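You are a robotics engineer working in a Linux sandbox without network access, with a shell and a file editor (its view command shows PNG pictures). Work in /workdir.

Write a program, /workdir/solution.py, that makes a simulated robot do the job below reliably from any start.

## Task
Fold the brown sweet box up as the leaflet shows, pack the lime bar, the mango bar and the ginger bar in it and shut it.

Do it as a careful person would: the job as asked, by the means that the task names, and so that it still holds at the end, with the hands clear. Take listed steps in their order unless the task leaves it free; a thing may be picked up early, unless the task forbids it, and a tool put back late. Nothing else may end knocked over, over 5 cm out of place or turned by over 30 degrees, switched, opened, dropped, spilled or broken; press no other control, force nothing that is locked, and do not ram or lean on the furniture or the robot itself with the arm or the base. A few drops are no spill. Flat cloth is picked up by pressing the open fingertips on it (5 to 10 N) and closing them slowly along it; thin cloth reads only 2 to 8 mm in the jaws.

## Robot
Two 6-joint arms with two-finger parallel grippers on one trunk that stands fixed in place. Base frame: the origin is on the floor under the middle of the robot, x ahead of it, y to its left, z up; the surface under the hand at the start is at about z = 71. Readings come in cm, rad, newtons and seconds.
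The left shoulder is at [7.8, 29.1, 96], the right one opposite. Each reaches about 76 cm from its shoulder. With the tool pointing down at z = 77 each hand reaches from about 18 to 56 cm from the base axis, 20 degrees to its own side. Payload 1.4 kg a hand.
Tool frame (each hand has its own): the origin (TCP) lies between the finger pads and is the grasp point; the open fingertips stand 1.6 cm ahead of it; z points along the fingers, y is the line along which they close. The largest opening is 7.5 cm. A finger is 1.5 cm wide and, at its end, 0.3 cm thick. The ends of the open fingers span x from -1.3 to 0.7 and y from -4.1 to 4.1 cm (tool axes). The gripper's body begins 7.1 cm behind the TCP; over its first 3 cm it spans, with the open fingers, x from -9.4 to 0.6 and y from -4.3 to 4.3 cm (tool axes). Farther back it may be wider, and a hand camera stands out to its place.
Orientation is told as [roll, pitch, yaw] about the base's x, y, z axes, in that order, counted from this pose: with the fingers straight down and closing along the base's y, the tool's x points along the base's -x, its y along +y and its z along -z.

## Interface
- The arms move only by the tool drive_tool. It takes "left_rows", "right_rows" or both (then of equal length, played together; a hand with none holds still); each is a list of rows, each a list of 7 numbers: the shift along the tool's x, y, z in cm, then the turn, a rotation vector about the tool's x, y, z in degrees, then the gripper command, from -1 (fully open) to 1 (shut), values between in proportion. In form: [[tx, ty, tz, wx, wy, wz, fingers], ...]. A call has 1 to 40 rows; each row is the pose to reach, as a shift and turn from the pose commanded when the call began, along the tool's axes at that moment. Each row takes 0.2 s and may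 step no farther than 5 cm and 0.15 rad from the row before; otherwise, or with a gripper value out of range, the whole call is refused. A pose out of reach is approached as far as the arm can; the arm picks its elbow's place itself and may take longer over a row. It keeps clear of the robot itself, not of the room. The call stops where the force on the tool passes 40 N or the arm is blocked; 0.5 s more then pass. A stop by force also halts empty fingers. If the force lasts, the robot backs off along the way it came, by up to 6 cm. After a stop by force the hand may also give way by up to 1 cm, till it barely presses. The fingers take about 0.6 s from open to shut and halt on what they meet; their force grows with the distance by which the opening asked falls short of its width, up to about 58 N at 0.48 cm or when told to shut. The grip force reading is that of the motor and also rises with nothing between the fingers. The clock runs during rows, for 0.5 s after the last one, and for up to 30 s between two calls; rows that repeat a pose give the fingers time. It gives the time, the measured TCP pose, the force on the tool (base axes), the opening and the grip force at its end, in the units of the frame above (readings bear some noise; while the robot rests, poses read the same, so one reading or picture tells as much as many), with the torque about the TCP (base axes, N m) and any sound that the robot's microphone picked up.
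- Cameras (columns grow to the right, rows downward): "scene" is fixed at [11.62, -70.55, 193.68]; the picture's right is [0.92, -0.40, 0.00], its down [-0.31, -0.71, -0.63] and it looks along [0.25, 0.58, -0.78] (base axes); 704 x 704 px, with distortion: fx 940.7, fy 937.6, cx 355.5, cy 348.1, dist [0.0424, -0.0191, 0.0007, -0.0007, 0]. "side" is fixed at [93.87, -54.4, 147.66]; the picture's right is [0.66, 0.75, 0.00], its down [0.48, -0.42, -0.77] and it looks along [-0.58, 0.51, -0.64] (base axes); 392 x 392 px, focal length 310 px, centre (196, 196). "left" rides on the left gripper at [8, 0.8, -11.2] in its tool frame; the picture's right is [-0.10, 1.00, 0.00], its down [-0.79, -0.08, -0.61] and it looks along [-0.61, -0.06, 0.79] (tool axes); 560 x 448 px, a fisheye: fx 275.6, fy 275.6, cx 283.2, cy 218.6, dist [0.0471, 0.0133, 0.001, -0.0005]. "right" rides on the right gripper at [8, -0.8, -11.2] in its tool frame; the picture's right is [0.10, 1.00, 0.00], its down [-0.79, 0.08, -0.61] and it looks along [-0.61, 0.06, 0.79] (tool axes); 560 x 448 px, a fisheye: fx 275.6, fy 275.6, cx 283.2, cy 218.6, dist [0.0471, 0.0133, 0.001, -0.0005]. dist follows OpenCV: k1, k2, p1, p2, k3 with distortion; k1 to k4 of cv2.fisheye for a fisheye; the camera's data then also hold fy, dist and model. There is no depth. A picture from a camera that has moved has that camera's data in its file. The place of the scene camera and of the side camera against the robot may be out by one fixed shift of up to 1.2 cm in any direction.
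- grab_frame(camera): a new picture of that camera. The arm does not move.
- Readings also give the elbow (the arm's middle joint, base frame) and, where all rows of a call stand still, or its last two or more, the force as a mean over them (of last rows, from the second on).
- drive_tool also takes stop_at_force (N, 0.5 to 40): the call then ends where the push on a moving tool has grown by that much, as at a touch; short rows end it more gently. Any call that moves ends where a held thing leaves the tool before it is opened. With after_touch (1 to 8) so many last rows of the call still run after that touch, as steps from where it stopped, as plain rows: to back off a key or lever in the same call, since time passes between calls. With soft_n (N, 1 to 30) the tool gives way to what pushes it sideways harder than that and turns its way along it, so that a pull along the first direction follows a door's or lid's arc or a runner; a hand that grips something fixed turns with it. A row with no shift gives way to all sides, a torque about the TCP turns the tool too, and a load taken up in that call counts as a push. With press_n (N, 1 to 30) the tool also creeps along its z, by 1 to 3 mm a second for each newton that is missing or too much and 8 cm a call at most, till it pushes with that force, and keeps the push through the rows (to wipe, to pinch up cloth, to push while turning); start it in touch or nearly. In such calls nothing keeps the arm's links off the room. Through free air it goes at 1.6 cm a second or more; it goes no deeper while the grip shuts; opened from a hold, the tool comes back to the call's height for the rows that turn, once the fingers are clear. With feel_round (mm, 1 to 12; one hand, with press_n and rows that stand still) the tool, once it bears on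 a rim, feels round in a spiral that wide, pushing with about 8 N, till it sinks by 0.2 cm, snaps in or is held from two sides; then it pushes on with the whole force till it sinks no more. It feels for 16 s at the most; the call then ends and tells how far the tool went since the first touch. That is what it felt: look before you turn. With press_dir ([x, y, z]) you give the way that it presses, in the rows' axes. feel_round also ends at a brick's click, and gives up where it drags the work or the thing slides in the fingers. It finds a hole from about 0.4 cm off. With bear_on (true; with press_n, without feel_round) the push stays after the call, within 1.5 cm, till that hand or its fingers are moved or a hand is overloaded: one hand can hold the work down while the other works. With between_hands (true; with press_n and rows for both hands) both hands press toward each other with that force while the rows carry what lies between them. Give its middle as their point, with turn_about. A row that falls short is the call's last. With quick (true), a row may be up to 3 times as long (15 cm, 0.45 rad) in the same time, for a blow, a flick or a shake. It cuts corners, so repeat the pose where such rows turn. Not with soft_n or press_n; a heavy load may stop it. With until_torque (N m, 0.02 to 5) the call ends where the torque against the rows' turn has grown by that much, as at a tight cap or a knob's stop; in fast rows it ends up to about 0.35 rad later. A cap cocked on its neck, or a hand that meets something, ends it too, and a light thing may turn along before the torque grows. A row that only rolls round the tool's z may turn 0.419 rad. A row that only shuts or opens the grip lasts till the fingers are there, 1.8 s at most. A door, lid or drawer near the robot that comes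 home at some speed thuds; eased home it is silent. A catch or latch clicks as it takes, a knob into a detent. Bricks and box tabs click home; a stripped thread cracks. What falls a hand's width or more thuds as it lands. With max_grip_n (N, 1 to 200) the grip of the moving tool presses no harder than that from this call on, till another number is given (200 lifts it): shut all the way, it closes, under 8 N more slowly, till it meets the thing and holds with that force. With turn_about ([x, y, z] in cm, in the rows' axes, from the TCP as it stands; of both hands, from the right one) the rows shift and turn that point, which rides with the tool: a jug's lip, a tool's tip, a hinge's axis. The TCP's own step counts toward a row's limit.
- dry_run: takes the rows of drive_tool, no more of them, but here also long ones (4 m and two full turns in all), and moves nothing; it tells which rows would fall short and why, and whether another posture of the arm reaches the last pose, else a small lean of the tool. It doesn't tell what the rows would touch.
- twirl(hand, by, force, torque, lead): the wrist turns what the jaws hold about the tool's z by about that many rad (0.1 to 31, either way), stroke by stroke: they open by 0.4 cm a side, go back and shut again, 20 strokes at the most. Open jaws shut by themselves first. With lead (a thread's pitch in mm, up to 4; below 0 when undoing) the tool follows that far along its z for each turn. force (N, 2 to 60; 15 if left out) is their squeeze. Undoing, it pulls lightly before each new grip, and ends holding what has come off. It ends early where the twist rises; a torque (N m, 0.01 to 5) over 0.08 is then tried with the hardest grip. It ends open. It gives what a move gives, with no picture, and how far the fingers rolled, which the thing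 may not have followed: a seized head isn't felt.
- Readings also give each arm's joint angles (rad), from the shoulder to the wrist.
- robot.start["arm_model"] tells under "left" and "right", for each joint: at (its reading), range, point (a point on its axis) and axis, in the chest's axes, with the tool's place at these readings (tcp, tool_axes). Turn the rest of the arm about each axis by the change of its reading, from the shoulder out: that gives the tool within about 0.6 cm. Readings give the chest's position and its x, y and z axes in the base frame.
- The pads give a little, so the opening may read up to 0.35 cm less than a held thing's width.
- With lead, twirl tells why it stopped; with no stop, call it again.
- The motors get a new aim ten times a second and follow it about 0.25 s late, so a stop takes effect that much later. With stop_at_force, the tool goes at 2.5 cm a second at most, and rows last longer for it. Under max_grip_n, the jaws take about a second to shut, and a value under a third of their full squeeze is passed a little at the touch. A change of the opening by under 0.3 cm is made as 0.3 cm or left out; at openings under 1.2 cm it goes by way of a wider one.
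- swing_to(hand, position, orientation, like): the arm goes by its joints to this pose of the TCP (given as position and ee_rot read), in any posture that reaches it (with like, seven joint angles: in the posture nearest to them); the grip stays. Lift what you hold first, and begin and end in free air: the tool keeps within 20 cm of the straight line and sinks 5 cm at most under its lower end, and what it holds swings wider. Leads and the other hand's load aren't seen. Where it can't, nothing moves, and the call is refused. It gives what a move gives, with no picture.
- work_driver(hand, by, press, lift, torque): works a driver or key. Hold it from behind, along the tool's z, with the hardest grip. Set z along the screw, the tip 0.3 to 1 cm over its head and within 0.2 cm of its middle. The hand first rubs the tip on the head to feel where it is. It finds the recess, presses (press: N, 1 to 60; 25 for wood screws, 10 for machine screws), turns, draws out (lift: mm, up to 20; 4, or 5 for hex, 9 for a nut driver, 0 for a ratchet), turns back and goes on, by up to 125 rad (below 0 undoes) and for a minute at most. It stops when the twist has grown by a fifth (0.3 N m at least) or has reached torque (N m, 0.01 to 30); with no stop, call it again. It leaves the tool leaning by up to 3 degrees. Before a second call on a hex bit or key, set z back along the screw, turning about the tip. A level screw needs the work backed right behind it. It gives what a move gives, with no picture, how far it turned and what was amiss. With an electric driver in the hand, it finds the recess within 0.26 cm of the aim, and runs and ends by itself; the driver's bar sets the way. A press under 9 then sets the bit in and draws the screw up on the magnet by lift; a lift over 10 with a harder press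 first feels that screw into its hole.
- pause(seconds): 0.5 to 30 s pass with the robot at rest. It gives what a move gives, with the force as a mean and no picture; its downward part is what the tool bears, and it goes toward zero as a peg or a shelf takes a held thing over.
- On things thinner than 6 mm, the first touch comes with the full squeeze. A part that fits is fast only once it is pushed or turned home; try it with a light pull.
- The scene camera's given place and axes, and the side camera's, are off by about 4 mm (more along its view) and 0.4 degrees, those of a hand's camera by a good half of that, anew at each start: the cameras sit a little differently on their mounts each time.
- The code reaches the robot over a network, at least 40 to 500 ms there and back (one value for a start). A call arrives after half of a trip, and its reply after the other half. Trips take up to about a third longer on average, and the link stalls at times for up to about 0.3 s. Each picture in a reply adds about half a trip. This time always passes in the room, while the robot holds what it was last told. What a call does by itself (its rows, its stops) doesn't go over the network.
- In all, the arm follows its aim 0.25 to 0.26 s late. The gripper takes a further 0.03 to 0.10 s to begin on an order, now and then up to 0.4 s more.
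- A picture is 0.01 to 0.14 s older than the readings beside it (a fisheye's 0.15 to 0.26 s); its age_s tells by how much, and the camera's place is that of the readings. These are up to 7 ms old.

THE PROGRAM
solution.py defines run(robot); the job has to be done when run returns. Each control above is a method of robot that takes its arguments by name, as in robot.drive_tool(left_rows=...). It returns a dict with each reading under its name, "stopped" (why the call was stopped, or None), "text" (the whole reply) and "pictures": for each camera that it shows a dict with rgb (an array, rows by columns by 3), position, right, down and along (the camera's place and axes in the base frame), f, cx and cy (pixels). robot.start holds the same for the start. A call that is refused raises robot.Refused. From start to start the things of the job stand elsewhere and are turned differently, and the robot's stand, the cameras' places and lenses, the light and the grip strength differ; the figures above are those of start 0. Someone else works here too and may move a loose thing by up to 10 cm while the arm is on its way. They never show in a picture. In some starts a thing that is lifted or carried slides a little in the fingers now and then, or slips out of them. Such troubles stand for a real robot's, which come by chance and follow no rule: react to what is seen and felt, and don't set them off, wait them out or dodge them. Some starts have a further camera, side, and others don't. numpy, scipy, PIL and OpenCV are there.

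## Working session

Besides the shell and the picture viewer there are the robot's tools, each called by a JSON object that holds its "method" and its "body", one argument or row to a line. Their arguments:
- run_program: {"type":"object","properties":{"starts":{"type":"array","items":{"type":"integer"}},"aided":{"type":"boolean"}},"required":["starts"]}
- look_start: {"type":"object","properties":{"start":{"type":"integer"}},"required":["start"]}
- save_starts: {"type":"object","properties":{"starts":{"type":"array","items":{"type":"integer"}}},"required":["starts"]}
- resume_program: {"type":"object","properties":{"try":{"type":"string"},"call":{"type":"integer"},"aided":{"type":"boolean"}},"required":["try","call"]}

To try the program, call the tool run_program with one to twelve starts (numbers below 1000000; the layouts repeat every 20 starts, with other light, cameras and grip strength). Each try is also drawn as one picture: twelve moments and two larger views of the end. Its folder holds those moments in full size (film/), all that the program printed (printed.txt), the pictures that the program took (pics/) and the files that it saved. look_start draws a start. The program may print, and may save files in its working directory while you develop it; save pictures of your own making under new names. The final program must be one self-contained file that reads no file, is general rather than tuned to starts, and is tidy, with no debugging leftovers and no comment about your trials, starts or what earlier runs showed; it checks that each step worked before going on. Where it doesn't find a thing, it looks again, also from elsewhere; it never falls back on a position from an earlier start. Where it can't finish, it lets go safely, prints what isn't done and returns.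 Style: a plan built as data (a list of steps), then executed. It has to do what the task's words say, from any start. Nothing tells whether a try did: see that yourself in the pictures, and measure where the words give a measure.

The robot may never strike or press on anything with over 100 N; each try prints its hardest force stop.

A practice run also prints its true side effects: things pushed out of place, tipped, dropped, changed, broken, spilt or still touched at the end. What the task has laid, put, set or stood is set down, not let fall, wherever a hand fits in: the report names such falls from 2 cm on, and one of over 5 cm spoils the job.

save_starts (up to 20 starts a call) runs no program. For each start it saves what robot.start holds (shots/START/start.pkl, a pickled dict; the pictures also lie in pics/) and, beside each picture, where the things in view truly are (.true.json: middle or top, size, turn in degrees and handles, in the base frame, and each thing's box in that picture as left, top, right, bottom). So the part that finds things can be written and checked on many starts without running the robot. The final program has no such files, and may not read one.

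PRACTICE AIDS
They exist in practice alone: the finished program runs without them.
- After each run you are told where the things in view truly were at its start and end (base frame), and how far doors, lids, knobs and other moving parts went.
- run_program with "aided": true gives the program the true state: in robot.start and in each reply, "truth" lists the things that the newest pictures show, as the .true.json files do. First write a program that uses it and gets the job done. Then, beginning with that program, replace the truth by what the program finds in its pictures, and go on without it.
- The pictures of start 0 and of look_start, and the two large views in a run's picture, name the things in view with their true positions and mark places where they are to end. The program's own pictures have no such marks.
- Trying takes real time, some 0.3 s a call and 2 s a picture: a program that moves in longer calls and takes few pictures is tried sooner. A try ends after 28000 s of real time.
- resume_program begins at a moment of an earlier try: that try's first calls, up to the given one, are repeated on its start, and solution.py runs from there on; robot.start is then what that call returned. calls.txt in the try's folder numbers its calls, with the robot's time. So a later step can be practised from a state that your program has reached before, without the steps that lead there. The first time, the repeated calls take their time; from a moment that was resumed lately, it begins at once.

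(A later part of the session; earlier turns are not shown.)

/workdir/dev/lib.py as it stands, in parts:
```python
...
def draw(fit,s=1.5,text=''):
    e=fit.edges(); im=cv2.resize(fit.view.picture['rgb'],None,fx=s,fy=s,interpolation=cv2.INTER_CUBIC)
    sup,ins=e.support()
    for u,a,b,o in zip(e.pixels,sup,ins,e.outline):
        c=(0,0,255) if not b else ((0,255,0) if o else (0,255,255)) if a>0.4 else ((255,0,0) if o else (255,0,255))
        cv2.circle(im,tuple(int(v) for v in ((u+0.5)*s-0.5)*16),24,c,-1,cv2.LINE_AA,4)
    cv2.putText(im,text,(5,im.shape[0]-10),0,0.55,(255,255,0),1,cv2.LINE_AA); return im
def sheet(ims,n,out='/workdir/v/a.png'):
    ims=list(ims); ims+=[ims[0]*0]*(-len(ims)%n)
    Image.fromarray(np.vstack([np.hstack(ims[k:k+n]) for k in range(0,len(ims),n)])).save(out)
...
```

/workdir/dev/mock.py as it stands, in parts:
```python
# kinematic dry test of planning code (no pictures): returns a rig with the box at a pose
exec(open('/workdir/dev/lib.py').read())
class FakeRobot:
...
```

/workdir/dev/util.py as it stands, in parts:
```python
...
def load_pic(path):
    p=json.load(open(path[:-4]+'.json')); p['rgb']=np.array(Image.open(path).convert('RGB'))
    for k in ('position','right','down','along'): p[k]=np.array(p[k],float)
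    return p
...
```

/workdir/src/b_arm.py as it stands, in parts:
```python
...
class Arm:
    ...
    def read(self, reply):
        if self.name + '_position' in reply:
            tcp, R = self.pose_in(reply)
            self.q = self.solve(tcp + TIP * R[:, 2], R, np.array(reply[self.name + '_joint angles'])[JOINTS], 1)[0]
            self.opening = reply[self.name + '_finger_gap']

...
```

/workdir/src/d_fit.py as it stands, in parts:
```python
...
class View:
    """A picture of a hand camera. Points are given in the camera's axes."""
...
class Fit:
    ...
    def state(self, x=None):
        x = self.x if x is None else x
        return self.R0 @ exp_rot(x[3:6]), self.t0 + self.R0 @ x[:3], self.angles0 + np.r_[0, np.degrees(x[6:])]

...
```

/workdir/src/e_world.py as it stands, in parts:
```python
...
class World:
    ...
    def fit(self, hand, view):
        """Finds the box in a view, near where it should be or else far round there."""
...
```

View /workdir/v/a.png

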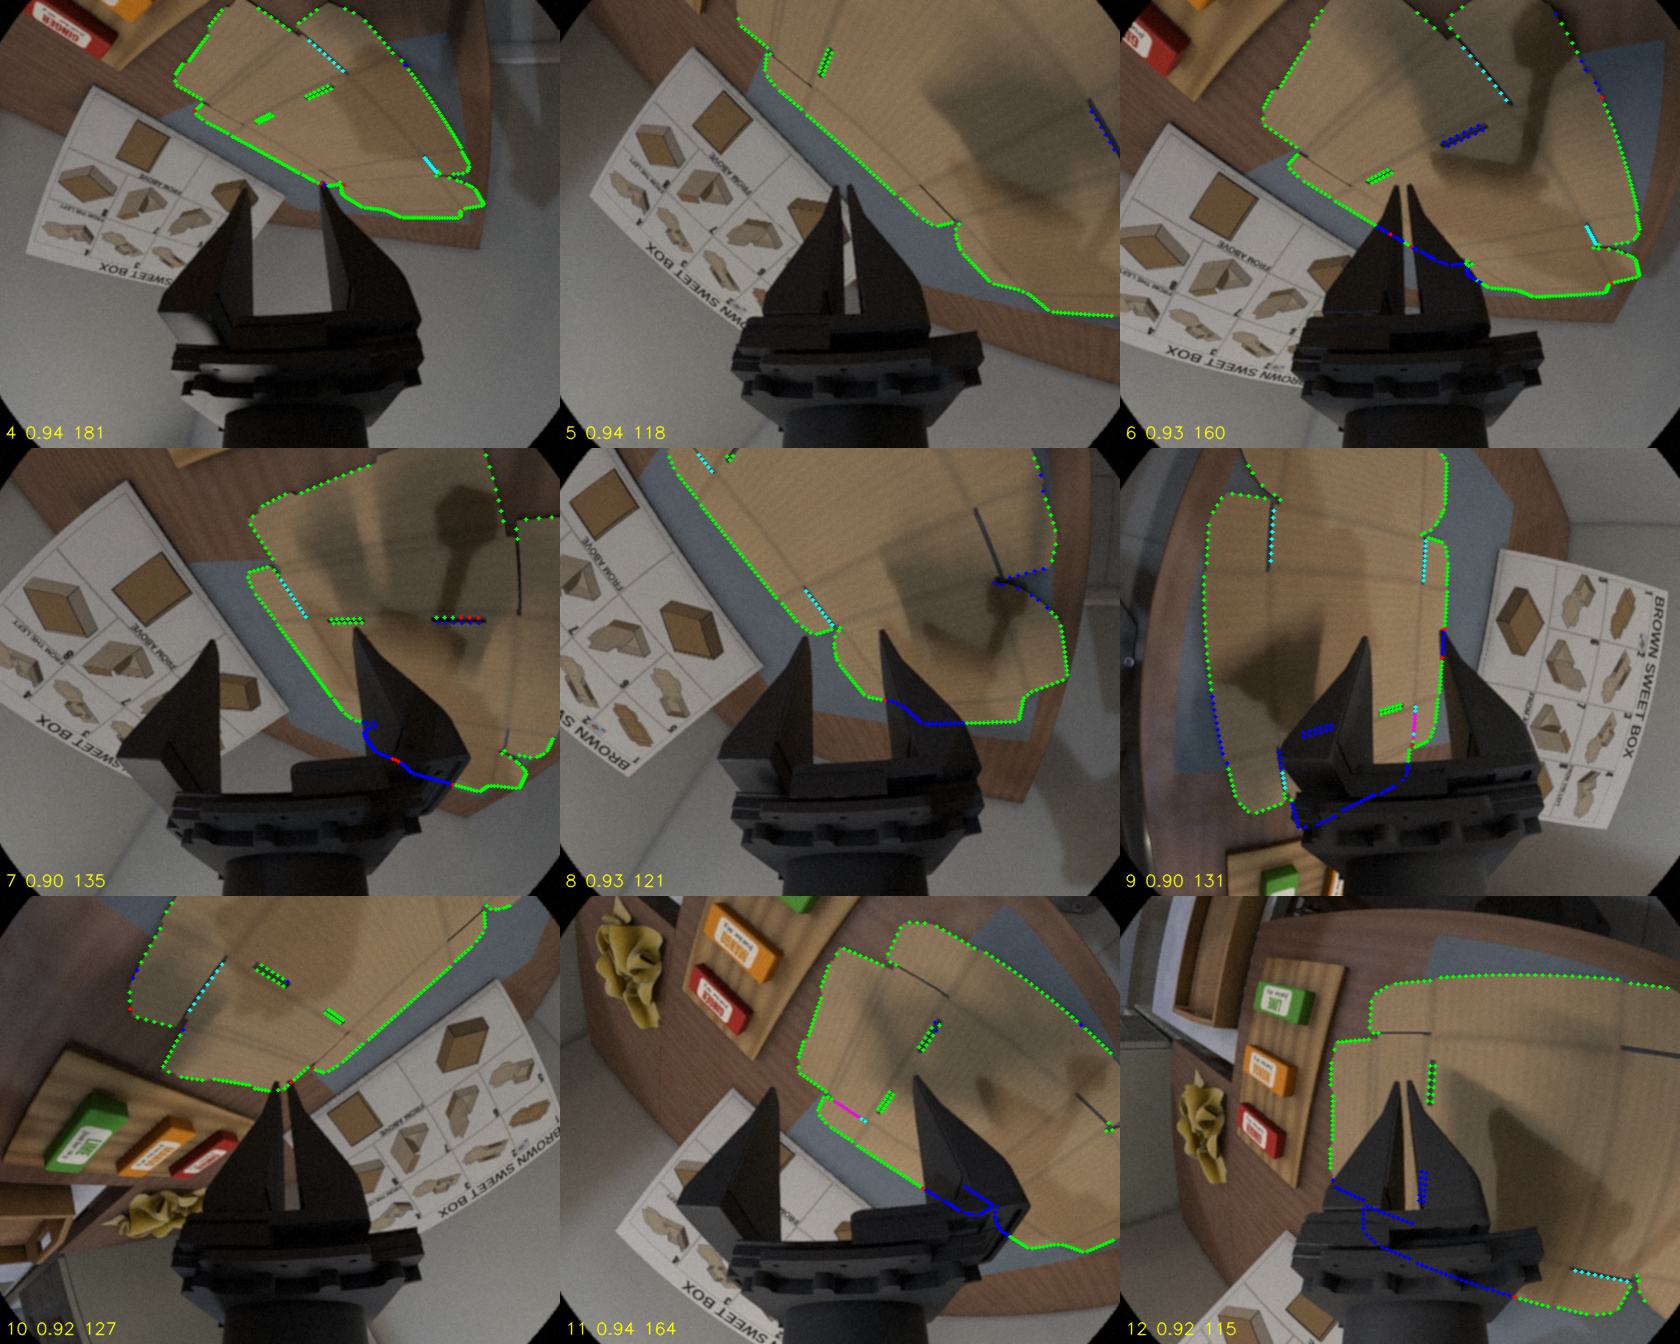

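```bash
cd /workdir; ls runs/025_start1/pics | grep png | tr '\n' ' '; head -12 runs/025_start1/calls.txt; python3 - <<'E'
import pickle
d=pickle.load(open('runs/025_start1/dev.pkl','rb'))
for n,name,k,r in d['log'][14:22]: print(n,name,{a:b for a,b in k.items() if 'rows' not in a},r.get('left_finger_gap'),r.get('left_gripper_force'),r.get('left_wrist_force'),r.get('left_torque'))
E
```

```text
000_left.png 000_right.png 000_scene.png 000_side.png 002_left.png 005_left.png 012_left.png 018_left.png 020_left.png 027_left.png 033_left.png 035_left.png 042_left.png 048_left.png 050_left.png 057_left.png 062_left.png 065_left.png 071_left.png 076_left.png 079_left.png 085_left.png 090_left.png 092_left.png 098_left.png 103_left.png 105_left.png 112_left.png 1 2.5 s drive_tool
2 2.6 s grab_frame
3 7.3 s drive_tool
4 7.4 s grab_frame
5 9.0 s drive_tool
6 12.0 s drive_tool
7 13.9 s drive_tool
8 19.2 s drive_tool
9 19.3 s grab_frame
10 25.1 s pause
11 28.7 s drive_tool
12 30.4 s drive_tool
15 grab_frame {'camera': 'left'} None None None None
16 drive_tool {'max_grip_n': 8} 7.06 0.2 [-0.2, 0.7, 0.9] [0.0, 0.04, 0.04]
17 drive_tool {} 7.03 0.1 [4.2, -0.5, 14.4] [0.02, 0.26, -0.11]
18 drive_tool {} 6.34 8.1 [-1.5, 0.5, 15.0] [-0.19, -0.42, 0.01]
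19 drive_tool {} 5.56 0.1 [3.6, -0.6, 13.0] [-0.04, -0.09, 0.04]
20 grab_frame {'camera': 'left'} None None None None
21 pause {'seconds': 5} 5.56 0.1 [-0.8, -0.2, 13.8] [-0.03, -0.17, 0.02]
22 drive_tool {'max_grip_n': 20} 7.48 0.1 [0.0, -0.9, -0.7] [-0.02, 0.01, 0.03]
```

```bash
cd /workdir; cat >> dev/lib.py <<'E'
import io,types
class Loader(pickle.Unpickler):
    def find_class(s,m,n): return globals()[n] if m=='boxdev' else super().find_class(m,n)
def unp(b): return Loader(io.BytesIO(b)).load()
def rundir(run=None): return sorted(glob.glob(f'/workdir/runs/{run or ""}*'))[-1]
def load_run(run=None):
    r=rundir(run); d=pickle.load(open(r+'/dev.pkl','rb')); g=[n for n,name,k,_ in d['log'] if name=='grab_frame']
    f=[p for p in sorted(glob.glob(r+'/pics/*.png')) if not os.path.basename(p).startswith('000')]
    d['pic']=dict(zip(g,f[-len(g):] if g else [])); d['dir']=r; return d
E
cat > dev/pics.py <<'E'
"""pics.py RUN n,n,n [crop x0,y0,x1,y1] [cols] [scale] [fit]"""
exec(open('/workdir/dev/lib.py').read())
d=load_run(sys.argv[1] if sys.argv[1]!='-' else None); o=dict(a.split('=') for a in sys.argv[3:]); ims=[]; s=float(o.get('s',1)); c=[int(v) for v in o.get('c','0,0,560,448').split(',')]
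for n in map(int,sys.argv[2].split(',')):
    p=load_pic(d['pic'][n]); L=[l for l in d['looks'] if l[0]==n]
    if L and o.get('fit'):
        w=unp(L[0][2]); f,_=w.fit(L[0][1],View(p)); im=draw(f,s); print(n,round(f.share,2),round(f.seen),f.state()[2].round())
    else: im=cv2.resize(p['rgb'],None,fx=s,fy=s,interpolation=cv2.INTER_CUBIC)
    if p['rgb'].shape[0]!=448: im=cv2.resize(im,(int(560*s),int(448*s)))
    im=im[int(c[1]*s):int(c[3]*s),int(c[0]*s):int(c[2]*s)].copy(); cv2.putText(im,str(n),(4,18),0,0.6,(255,255,0),2); ims.append(im)
sheet(ims,int(o.get('n',min(3,len(ims)))))
E
python3 dev/pics.py 025 15,20,59,64 c=160,110,400,260 s=2.6 n=2
```

```text
(no output)
```

View /workdir/v/a.png

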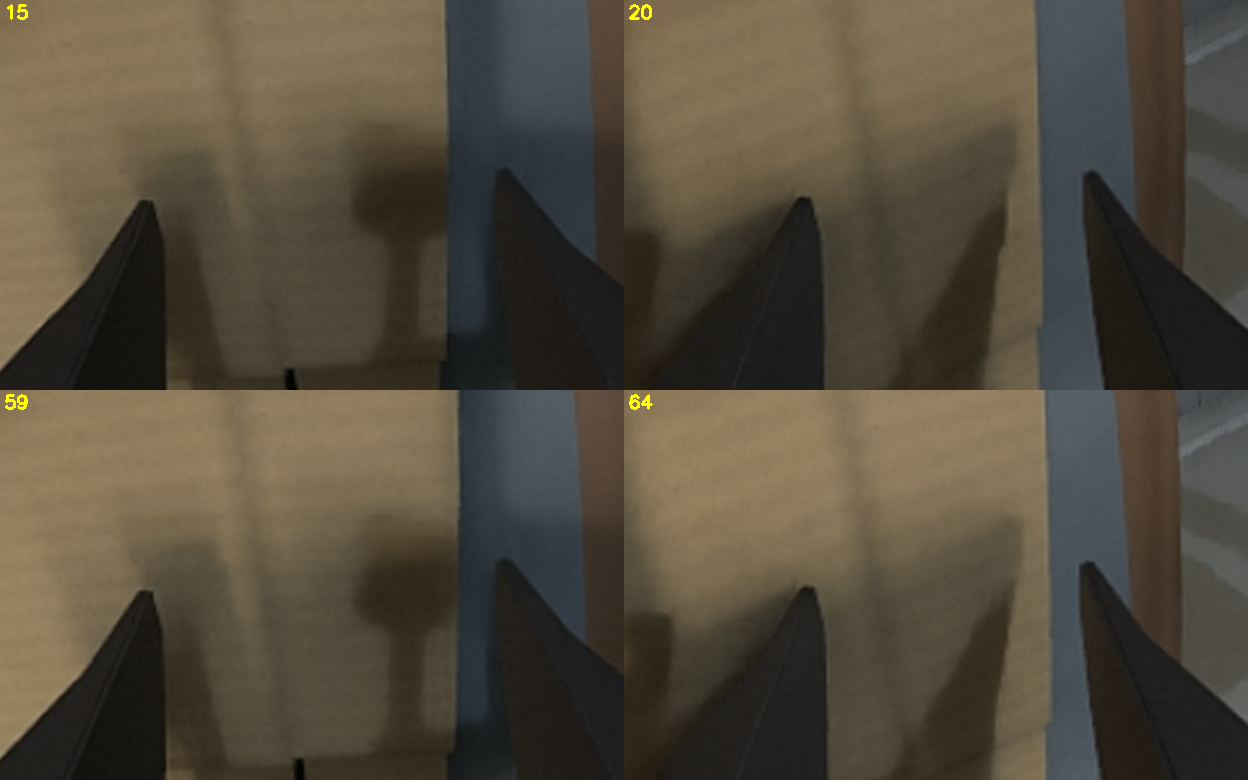

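```bash
cd /workdir && ls -la . src dev runs && wc -l src/*.py
```

```text
.:
total 96
drwxr-xr-x 10 agent agent  4096 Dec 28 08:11 .
drwxr-xr-x 22 root  root   4096 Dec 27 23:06 ..
drwxr-xr-x  2 agent agent  4096 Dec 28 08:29 __pycache__
drwxr-xr-x  2 agent agent  4096 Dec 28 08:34 dev
drwxr-xr-x  2 agent agent  4096 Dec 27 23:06 pics
drwxr-xr-x 29 agent agent  4096 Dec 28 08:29 runs
drwxr-xr-x 22 agent agent  4096 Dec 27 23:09 shots
-rw-r--r--  1 agent agent 48824 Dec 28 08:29 solution.py
drwxr-xr-x  2 agent agent  4096 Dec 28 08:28 src
drwxr-xr-x  3 agent agent  4096 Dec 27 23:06 start0
drwxr-xr-x  2 agent agent  4096 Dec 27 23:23 v

dev:
total 144
drwxr-xr-x  2 agent agent 4096 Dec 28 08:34 .
drwxr-xr-x 10 agent agent 4096 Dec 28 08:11 ..
-rw-r--r--  1 agent agent  642 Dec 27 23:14 e1.py
-rw-r--r--  1 agent agent 1011 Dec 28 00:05 e10.py
-rw-r--r--  1 agent agent 1927 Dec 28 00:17 e11.py
-rw-r--r--  1 agent agent 2127 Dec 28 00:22 e12.py
-rw-r--r--  1 agent agent 1376 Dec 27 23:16 e2.py
-rw-r--r--  1 agent agent 1046 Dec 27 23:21 e3.py
-rw-r--r--  1 agent agent  799 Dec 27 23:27 e4.py
-rw-r--r--  1 agent agent 1137 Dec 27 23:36 e5.py
-rw-r--r--  1 agent agent 1655 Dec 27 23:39 e6.py
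-rw-r--r--  1 agent agent 1415 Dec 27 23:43 e7.py
-rw-r--r--  1 agent agent 1489 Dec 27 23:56 e8.py
-rw-r--r--  1 agent agent  812 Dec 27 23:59 e9.py
-rw-r--r--  1 agent agent  547 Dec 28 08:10 guard.py
-rw-r--r--  1 agent agent 4451 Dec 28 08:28 harness.py
-rw-r--r--  1 agent agent 1636 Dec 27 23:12 kin.py
-rw-r--r--  1 agent agent 1886 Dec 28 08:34 lib.py
-rwxr-xr-x  1 agent agent  705 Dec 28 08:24 mk.py
-rwxr-xr-x  1 agent agent  136 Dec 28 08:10 mk.sh
-rw-r--r--  1 agent agent  388 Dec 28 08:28 mock.py
-rw-r--r--  1 agent agent 1602 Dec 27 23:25 model.py
-rw-r--r--  1 agent agent  881 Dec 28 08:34 pics.py
-rw-r--r--  1 agent agent 1460 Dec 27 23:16 sheet.py
-rw-r--r--  1 agent agent 1072 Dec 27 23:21 t1.py
-rw-r--r--  1 agent agent 1301 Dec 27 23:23 t2.py
-rw-r--r--  1 agent agent 1800 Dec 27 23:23 t3.py
-rw-r--r--  1 agent agent  909 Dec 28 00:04 t4.py
-rw-r--r--  1 agent agent 1437 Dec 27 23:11 util.py
-rw-r--r--  1 agent agent 3668 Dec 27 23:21 vis0.py
-rw-r--r--  1 agent agent 1068 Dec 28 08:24 x1.py
-rw-r--r--  1 agent agent  196 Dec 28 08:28 x2.py
-rw-r--r--  1 agent agent 4308 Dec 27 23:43 xcal.py
-rw-r--r--  1 agent agent 3657 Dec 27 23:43 xlib.py

runs:
total 116
drwxr-xr-x 29 agent agent 4096 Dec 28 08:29 .
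drwxr-xr-x 10 agent agent 4096 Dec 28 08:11 ..
drwxr-xr-x  4 agent agent 4096 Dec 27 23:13 002_start4
drwxr-xr-x  4 agent agent 4096 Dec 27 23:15 003_start14
drwxr-xr-x  4 agent agent 4096 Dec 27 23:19 004_start4
drwxr-xr-x  4 agent agent 4096 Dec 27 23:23 005_start1
drwxr-xr-x  4 agent agent 4096 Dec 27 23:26 006_start1
drwxr-xr-x  4 agent agent 4096 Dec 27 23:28 007_start1
drwxr-xr-x  4 agent agent 4096 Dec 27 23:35 008_start1
drwxr-xr-x  4 agent agent 4096 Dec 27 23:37 009_start16
drwxr-xr-x  4 agent agent 4096 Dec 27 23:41 010_start1
drwxr-xr-x  4 agent agent 4096 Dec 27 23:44 011_start1
drwxr-xr-x  4 agent agent 4096 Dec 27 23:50 012_start1
drwxr-xr-x  4 agent agent 4096 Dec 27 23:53 013_start1
drwxr-xr-x  4 agent agent 4096 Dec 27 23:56 014_start1
drwxr-xr-x  4 agent agent 4096 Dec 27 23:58 015_start1
drwxr-xr-x  4 agent agent 4096 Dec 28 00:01 016_start1
drwxr-xr-x  4 agent agent 4096 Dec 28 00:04 017_start1
drwxr-xr-x  4 agent agent 4096 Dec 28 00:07 018_start1
drwxr-xr-x  4 agent agent 4096 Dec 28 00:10 019_start1
drwxr-xr-x  4 agent agent 4096 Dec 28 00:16 020_start1
drwxr-xr-x  4 agent agent 4096 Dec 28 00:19 021_start1
drwxr-xr-x  4 agent agent 4096 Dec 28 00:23 022_start10
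drwxr-xr-x  4 agent agent 4096 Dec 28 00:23 022_start2
drwxr-xr-x  4 agent agent 4096 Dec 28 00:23 022_start7
drwxr-xr-x  4 agent agent 4096 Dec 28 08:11 023_start1
drwxr-xr-x  4 agent agent 4096 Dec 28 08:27 024_start1
drwxr-xr-x  4 agent agent 4096 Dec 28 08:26 024_start7
drwxr-xr-x  4 agent agent 4096 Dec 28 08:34 025_start1

src:
total 68
drwxr-xr-x  2 agent agent  4096 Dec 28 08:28 .
drwxr-xr-x 10 agent agent  4096 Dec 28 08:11 ..
-rw-r--r--  1 agent agent  1814 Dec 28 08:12 a_geo.py
-rw-r--r--  1 agent agent  6777 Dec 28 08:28 b_arm.py
-rw-r--r--  1 agent agent  5722 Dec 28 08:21 c_box.py
-rw-r--r--  1 agent agent 12317 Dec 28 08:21 d_fit.py
-rw-r--r--  1 agent agent  4904 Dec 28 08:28 e_world.py
-rw-r--r--  1 agent agent  6078 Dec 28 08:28 f_rig.py
-rw-r--r--  1 agent agent  5999 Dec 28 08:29 g_fold.py
   70 src/a_geo.py
  139 src/b_arm.py
  117 src/c_box.py
  217 src/d_fit.py
  116 src/e_world.py
  125 src/f_rig.py
  120 src/g_fold.py
  904 total
```

```bash
cd /workdir && cat src/a_geo.py src/b_arm.py src/c_box.py
```

```text
"""Folds a mailer box from its flat blank, packs three bars and shuts it.

Lengths are in cm, forces in N, and angles in degrees unless they are joint angles.
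"""
import cv2
import numpy as np
from scipy.spatial.transform import Rotation

HANDS = ('left', 'right')
EX, EY, EZ = np.eye(3)
DOWN = np.diag([-1.0, 1.0, -1.0])


class Failed(Exception):
    """A step cannot be finished."""


# ---------------------------------------------------------------- geometry

def unit(v):
    v = np.asarray(v, float)
    return v / (np.linalg.norm(v, axis=-1, keepdims=True) + 1e-12)


def cross(a, b):
    a, b = np.asarray(a, float), np.asarray(b, float)
    return a[..., [1, 2, 0]] * b[..., [2, 0, 1]] - a[..., [2, 0, 1]] * b[..., [1, 2, 0]]


def exp_rot(v):
    angle = np.sqrt(v[0] ** 2 + v[1] ** 2 + v[2] ** 2) + 1e-12
    x, y, z = v[0] / angle, v[1] / angle, v[2] / angle
    k = np.array([[0, -z, y], [z, 0, -x], [-y, x, 0]])
    return np.eye(3) + np.sin(angle) * k + (1 - np.cos(angle)) * k @ k


def log_rot(R):
    return Rotation.from_matrix(R).as_rotvec()


def turn(axis, degrees):
    return exp_rot(np.asarray(axis, float) * np.radians(degrees))


def sin(degrees):
    return np.sin(np.radians(degrees))


def cos(degrees):
    return np.cos(np.radians(degrees))


def heading(v):
    return np.degrees(np.arctan2(v[1], v[0]))


def wrap(degrees):
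    return (degrees + 180) % 360 - 180


def frame(z, y):
    """Tool axes with the fingers along z, closing along y."""
    z = unit(z)
    y = unit(np.asarray(y, float) - z * (np.asarray(y, float) @ z))
    return np.column_stack([cross(y, z), y, z])


def leaning(azimuth, tilt, roll):
    """Tool axes with the fingers tilted from straight down toward an azimuth, then rolled."""
    return turn(EZ, azimuth) @ turn(EY, -tilt) @ DOWN @ turn(EZ, roll)


# ---------------------------------------------------------------- the arms

TIP = 1.6
OPEN = 7.5
JOINTS = [0, 1, 3, 4, 5, 6]
STIFFNESS = np.array([80, 80, 80, 10, 10, 10.0])
FRICTION = np.radians([0.08, 0.42, 0.3, 0.2, 0.11, 0.11])
SAG = np.radians([0, 0, 0.2, -0.05, 0, 0])
HAND_POINTS = np.array([(x, y, z) for x, z in ((0, 0), (-9.4, -8.7), (1, -8.7)) for y in (-4.3, 4.3)] + [(9.5, 0, -12.5)])
LINK_MASSES = np.array([1.47, 0.98, 0.47, 0.4, 0.7])


class Way:
    """A pose of the fingertips, with the opening and the force that they shall exert at a point."""

    def __init__(self, tip, R, gap, force=(0, 0, 0), at=None, straight=True):
        self.tip, self.R, self.gap = np.asarray(tip, float), R, gap
        self.force, self.straight = np.asarray(force, float), straight
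        self.at = self.tip if at is None else np.asarray(at, float)

    def moved(self, shift=(0, 0, 0), gap=None, force=None):
        return Way(self.tip + shift, self.R, self.gap if gap is None else gap,
                   self.force if force is None else force, self.at + shift)

    def wrench(self):
        return np.r_[self.force, cross(self.at - self.tip, self.force)]


class Arm:
    """Kinematics of one arm. Its errors: 6 joint offsets, 6 of the camera's mount, 4 joints' flex, 3 of its foot."""

    SPREAD = np.r_[0.015, 0.02, 0.02, 0.04, 0.04, 0.04, [0.2] * 3, [0.003] * 3, 0.0007, 0.0007, 0.003, 0.003, 1, 1, 0.5]

    def __init__(self, start, name):
        model, chest = start['arm_model'][name], np.array(start['chest axes']).T
        self.name = name
        self.zero, self.range = np.array(model['at'])[JOINTS], np.array(model['range'])[JOINTS]
        self.points = np.array(model['point'])[JOINTS] @ chest.T + start['chest position']
        self.axes = unit(np.array(model['axis'])[JOINTS] @ chest.T)
        tcp, self.R0 = self.pose_in(start)
        self.tip0 = tcp + TIP * self.R0[:, 2]
        camera = start['pictures'][name]
        u, _, v = np.linalg.svd(np.column_stack([camera['right'], camera['down'], camera['along']]))
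        self.mount = self.R0.T @ u @ v, self.R0.T @ (camera['position'] - self.tip0)
        self.errors = np.r_[np.zeros(12), 0.001, 0.001, 0.008, 0.008, np.zeros(3)]
        self.load = np.zeros(6)
        self.read(start)
        self.command, self.aim, self.gap = self.q.copy(), self.q.copy(), OPEN
        self.drag = np.zeros(6)

    def pose_in(self, reply):
        R = Rotation.from_euler('xyz', reply[self.name + '_ee_rot']).as_matrix() @ DOWN
        return np.array(reply[self.name + '_position'], float), R

    def read(self, reply):
        if self.name + '_position' in reply:
            tcp, R = self.pose_in(reply)
            self.q = self.solve(tcp + TIP * R[:, 2], R, np.array(reply[self.name + '_joint angles'])[JOINTS], 1)[0]
            self.opening = reply[self.name + '_finger_gap']

    def chain(self, q):
        """The fingertips' place, the tool's axes, and a point and the axis of each joint."""
        R, t, points, axes = np.eye(3), np.zeros(3), [], []
        for point, axis, angle in zip(self.points, self.axes, q - self.zero):
            points.append(R @ point + t)
            axes.append(R @ axis)
            Q = exp_rot(axis * angle)
            R, t = R @ Q, t + R @ (point - Q @ point)
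        return R @ self.tip0 + t, R @ self.R0, np.array(points), np.array(axes)

    def jacobian(self, q):
        tip, _, points, axes = self.chain(q)
        return np.vstack([cross(axes, tip - points).T, axes.T])

    def solve(self, tip, R, q, slack=0.0):
        """Joint angles for a pose, near the given ones, and by how much they miss it."""
        for _ in range(40):
            here, axes_here, points, axes = self.chain(q)
            miss = np.r_[tip - here, 20 * log_rot(R @ axes_here.T)]
            if np.abs(miss).max() < 0.003:
                break
            J = np.vstack([cross(axes, here - points).T, 20 * axes.T])
            step = np.linalg.solve(J.T @ J + 0.3 * np.eye(6), J.T @ miss)
            step *= min(1, 0.4 / (np.abs(step).max() + 1e-9))
            q = np.clip(q + step, self.range[:, 0] - slack, self.range[:, 1] + slack)
        return q, np.linalg.norm(miss)

    def weight(self, q):
        """The torques of the links' weight."""
        tip, R, points, axes = self.chain(q)
        middles = np.vstack([(points[1:5] + points[2:]) / 2, points[5] + 0.27 * (tip - points[5]) - 1.5 * R[:, 0]])
        moments = cross(middles[None] - points[:, None], -0.0981 * EZ) * LINK_MASSES[:, None]
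        carried = np.arange(1, 6)[None] >= np.arange(6)[:, None]
        return ((moments * carried[..., None]).sum(1) * axes).sum(1)

    def offset(self, q, load, errors=None):
        """What the joints truly stand beyond their readings."""
        errors = self.errors if errors is None else errors
        return errors[:6] + np.r_[0, errors[12:16], 0] * (self.weight(q) - load)

    def pose(self, errors=None):
        """Where the fingertips truly are, and the tool's true axes."""
        errors = self.errors if errors is None else errors
        tip, R = self.chain(self.q + self.offset(self.q, self.load, errors))[:2]
        return tip + errors[16:], R

    def aimed(self):
        """The true joint angles that the arm was last sent to, and their pose."""
        true = self.aim + self.offset(self.aim, self.load)
        tip, R = self.chain(true)[:2]
        return true, tip + self.errors[16:], R

    def camera(self, errors):
        tip, R = self.pose(errors)
        return R @ exp_rot(errors[9:12]) @ self.mount[0], tip + R @ (self.mount[1] + errors[6:9])

    def plan(self, way, seed):
        """For a way: the true joint angles, the readings to expect, the torques to exert, and the miss."""
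        true, miss = self.solve(way.tip - self.errors[16:], way.R, seed, 0.15)
        load = 0.01 * self.jacobian(true).T @ way.wrench()
        return true, true - self.offset(true, load), load, miss

    def margin(self, ways):
        """How far the joints stay from their stops along these ways; below 0 where they are out of reach."""
        least = np.inf
        q = self.seed(ways[0].tip)
        for way in ways:
            q, aim, load, miss = self.plan(way, q)
            command = aim + load / STIFFNESS
            room = np.minimum(np.minimum(aim, command) - self.range[:, 0], self.range[:, 1] - np.maximum(aim, command))
            least = min(least, room.min() - miss, (min(aim[2], command[2]) - 0.35) / 2, self.chain(q)[2][3:, 0].min() / 40 - 0.45)
        return least

    def seed(self, tip):
        """Joint angles with the tool straight down and the arm heading for a point."""
        swing = np.radians(heading(tip - self.points[0])) * self.axes[0, 2]
        return np.array([swing, 0.5, 1.45, 1.2, np.pi / 2, 0])


# ---------------------------------------------------------------- the blank
# Box frame: the origin is the middle of the base, in the middle of the card; y runs toward the lid.

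HALF_CARD = 0.15


def mirrored(points):
    return [(-x, y) for x, y in points[::-1]]


def symmetric(half):
    return half + mirrored(half)


def make_panels():
    """Name: (parent, point on the crease, way out from the crease, outline), all as they lie flat."""
    panels = {'base': (None, (0, 0), (1, 0), symmetric([(8.15, -7.15), (8.15, 7.15)]))}
    for side, sign in (('left', -1), ('right', 1)):
        def outline(points):
            return points if sign > 0 else mirrored(points)
        panels[side + ' side'] = ('base', (sign * 8.15, 0), (sign, 0),
                                  outline([(8.15, -6.85), (12.88, -6.85), (12.88, 6.85), (8.15, 6.85)]))
        panels[side + ' front ear'] = (side + ' side', (sign * 10.55, -6.85), (0, -1), outline(
            [(8.42, -6.85), (8.42, -13.0), (11.8, -13.0), (12.7, -11.0), (12.7, -6.85)]))
        panels[side + ' back ear'] = (side + ' side', (sign * 10.55, 6.85), (0, 1), outline(
            [(12.7, 6.85), (12.7, 10.3), (11.8, 12.2), (8.42, 12.2), (8.42, 6.85)]))
    panels['front wall'] = ('base', (0, -7.15), (0, -1), symmetric([(8.25, -11.85), (8.25, -7.15)]))
    panels['wall top'] = ('front wall', (0, -11.85), (0, -1), symmetric([(7.9, -12.55), (7.9, -11.85)]))
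    panels['inner wall'] = ('wall top', (0, -12.55), (0, -1), symmetric(
        [(2.7, -17.2), (2.9, -17.55), (6.0, -17.55), (6.2, -17.2), (7.6, -17.2), (7.87, -12.55)]))
    panels['back wall'] = ('base', (0, 7.15), (0, 1), symmetric([(8.15, 7.15), (8.15, 11.85)]))
    panels['lid'] = ('back wall', (0, 11.85), (0, 1), symmetric([(7.72, 11.85), (7.72, 25.17)]))
    panels['lid flap'] = ('lid', (0, 25.17), (0, 1), symmetric([(7.2, 25.17), (6.1, 29.1)]))
    wing = [(7.7, 12.5), (8.7, 12.75), (9.7, 13.6), (10.7, 14.9), (11.65, 16.7), (11.65, 23.0), (7.7, 24.5)]
    panels['left lid wing'] = ('lid', (-7.7, 18.55), (-1, 0), mirrored(wing))
    panels['right lid wing'] = ('lid', (7.7, 18.55), (1, 0), wing)
    return panels


class Blank:
    """The panels of the box, their creases and points along their edges."""

    GRID = 0.05
    SLOTS = [[(2.55, -6.85), (2.55, -6.4), (6.3, -6.4), (6.3, -6.85)]]

    def __init__(self):
        panels = make_panels()
        self.names = list(panels)
        self.index = {name: i for i, name in enumerate(self.names)}
        self.parent = [self.index.get(p[0]) for p in panels.values()]
        self.pivot = np.array([(*p[1], 0) for p in panels.values()], float)
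        self.out = np.array([(*p[2], 0) for p in panels.values()], float)
        self.axis = cross(self.out, EZ)
        self.outline = [np.array([(*v, 0) for v in p[3]], float) for p in panels.values()]
        self.below = np.eye(len(panels), dtype=bool)
        for i in range(1, len(panels)):
            self.below[:, i] |= self.below[:, self.parent[i]]
        self.map = np.full((1000, 600), -1, np.int8)
        for i, outline in enumerate(self.outline):
            mask = np.zeros(self.map.shape, np.uint8)
            cv2.fillPoly(mask, [np.round(self.cell(outline)).astype(np.int32)], 1)
            self.map[mask > 0] = i
        self.sample_edges()

    def cell(self, flat):
        return (flat[..., :2] + (15, 19)) / self.GRID

    def panel_at(self, flat):
        c = np.clip(np.round(self.cell(flat)), 0, (599, 999)).astype(int)
        return self.map[c[..., 1], c[..., 0]]

    def sample_edges(self):
        rows = []
        loops = list(enumerate(self.outline))
        loops += [(0, np.array([(*v, 0) for v in s])) for s in self.SLOTS + [mirrored(s) for s in self.SLOTS]]
        edge = 0
        for i, loop in loops:
            for a, b in zip(loop, np.roll(loop, -1, 0)):
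                length = np.linalg.norm(b - a)
                edge += 1
                if length < 0.9:
                    continue
                count = max(1, int((length - 0.4) / 0.5))
                normal = cross(unit(b - a), EZ)
                for s in 0.2 + (np.arange(count) + 0.5) / count * (length - 0.4):
                    p = a + s * (b - a) / length
                    beyond = self.panel_at(p + 0.12 * normal)
                    crease = i > 0 and beyond == self.parent[i]
                    if crease or beyond in (-1, i) or self.parent[beyond] != i:
                        rows.append((*p, *normal, i, edge, crease))
        rows = np.array(rows, float)
        self.points, self.normals = rows[:, :3], rows[:, 3:6]
        self.owner, self.edge, self.crease = rows[:, 6].astype(int), rows[:, 7].astype(int), rows[:, 8] > 0

    def fold(self, R0, t0, angles):
        """Rotation and shift of each panel, from where it lies in the flat blank."""
        R, t = [R0], [t0]
        for i in range(1, len(self.names)):
            Q, j = turn(self.axis[i], angles[i]), self.parent[i]
            R.append(R[j] @ Q)
            t.append(t[j] + R[j] @ (self.pivot[i] - Q @ self.pivot[i]))
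        return np.array(R), np.array(t)

    def depth(self, R, t, points, skip):
        """How far ahead of each point the ray from the origin to it first meets a panel."""
        eyes = -np.einsum('kji,kj->ki', R, t)[:, None]
        local = (points[None] - t[:, None]) @ R
        across = eyes[..., 2] - local[..., 2]
        s = (eyes[..., 2] / np.where(np.abs(across) < 1e-6, 1e-6, across)).clip(-1, 9)
        number = np.arange(len(R))[:, None]
        hit = (self.panel_at(eyes + s[..., None] * (local - eyes)) == number) & (s > 0) & (number != skip)
        return np.where(hit, (1 - s) * np.linalg.norm(points, axis=1), -np.inf).max(0)


BLANK = Blank()
```

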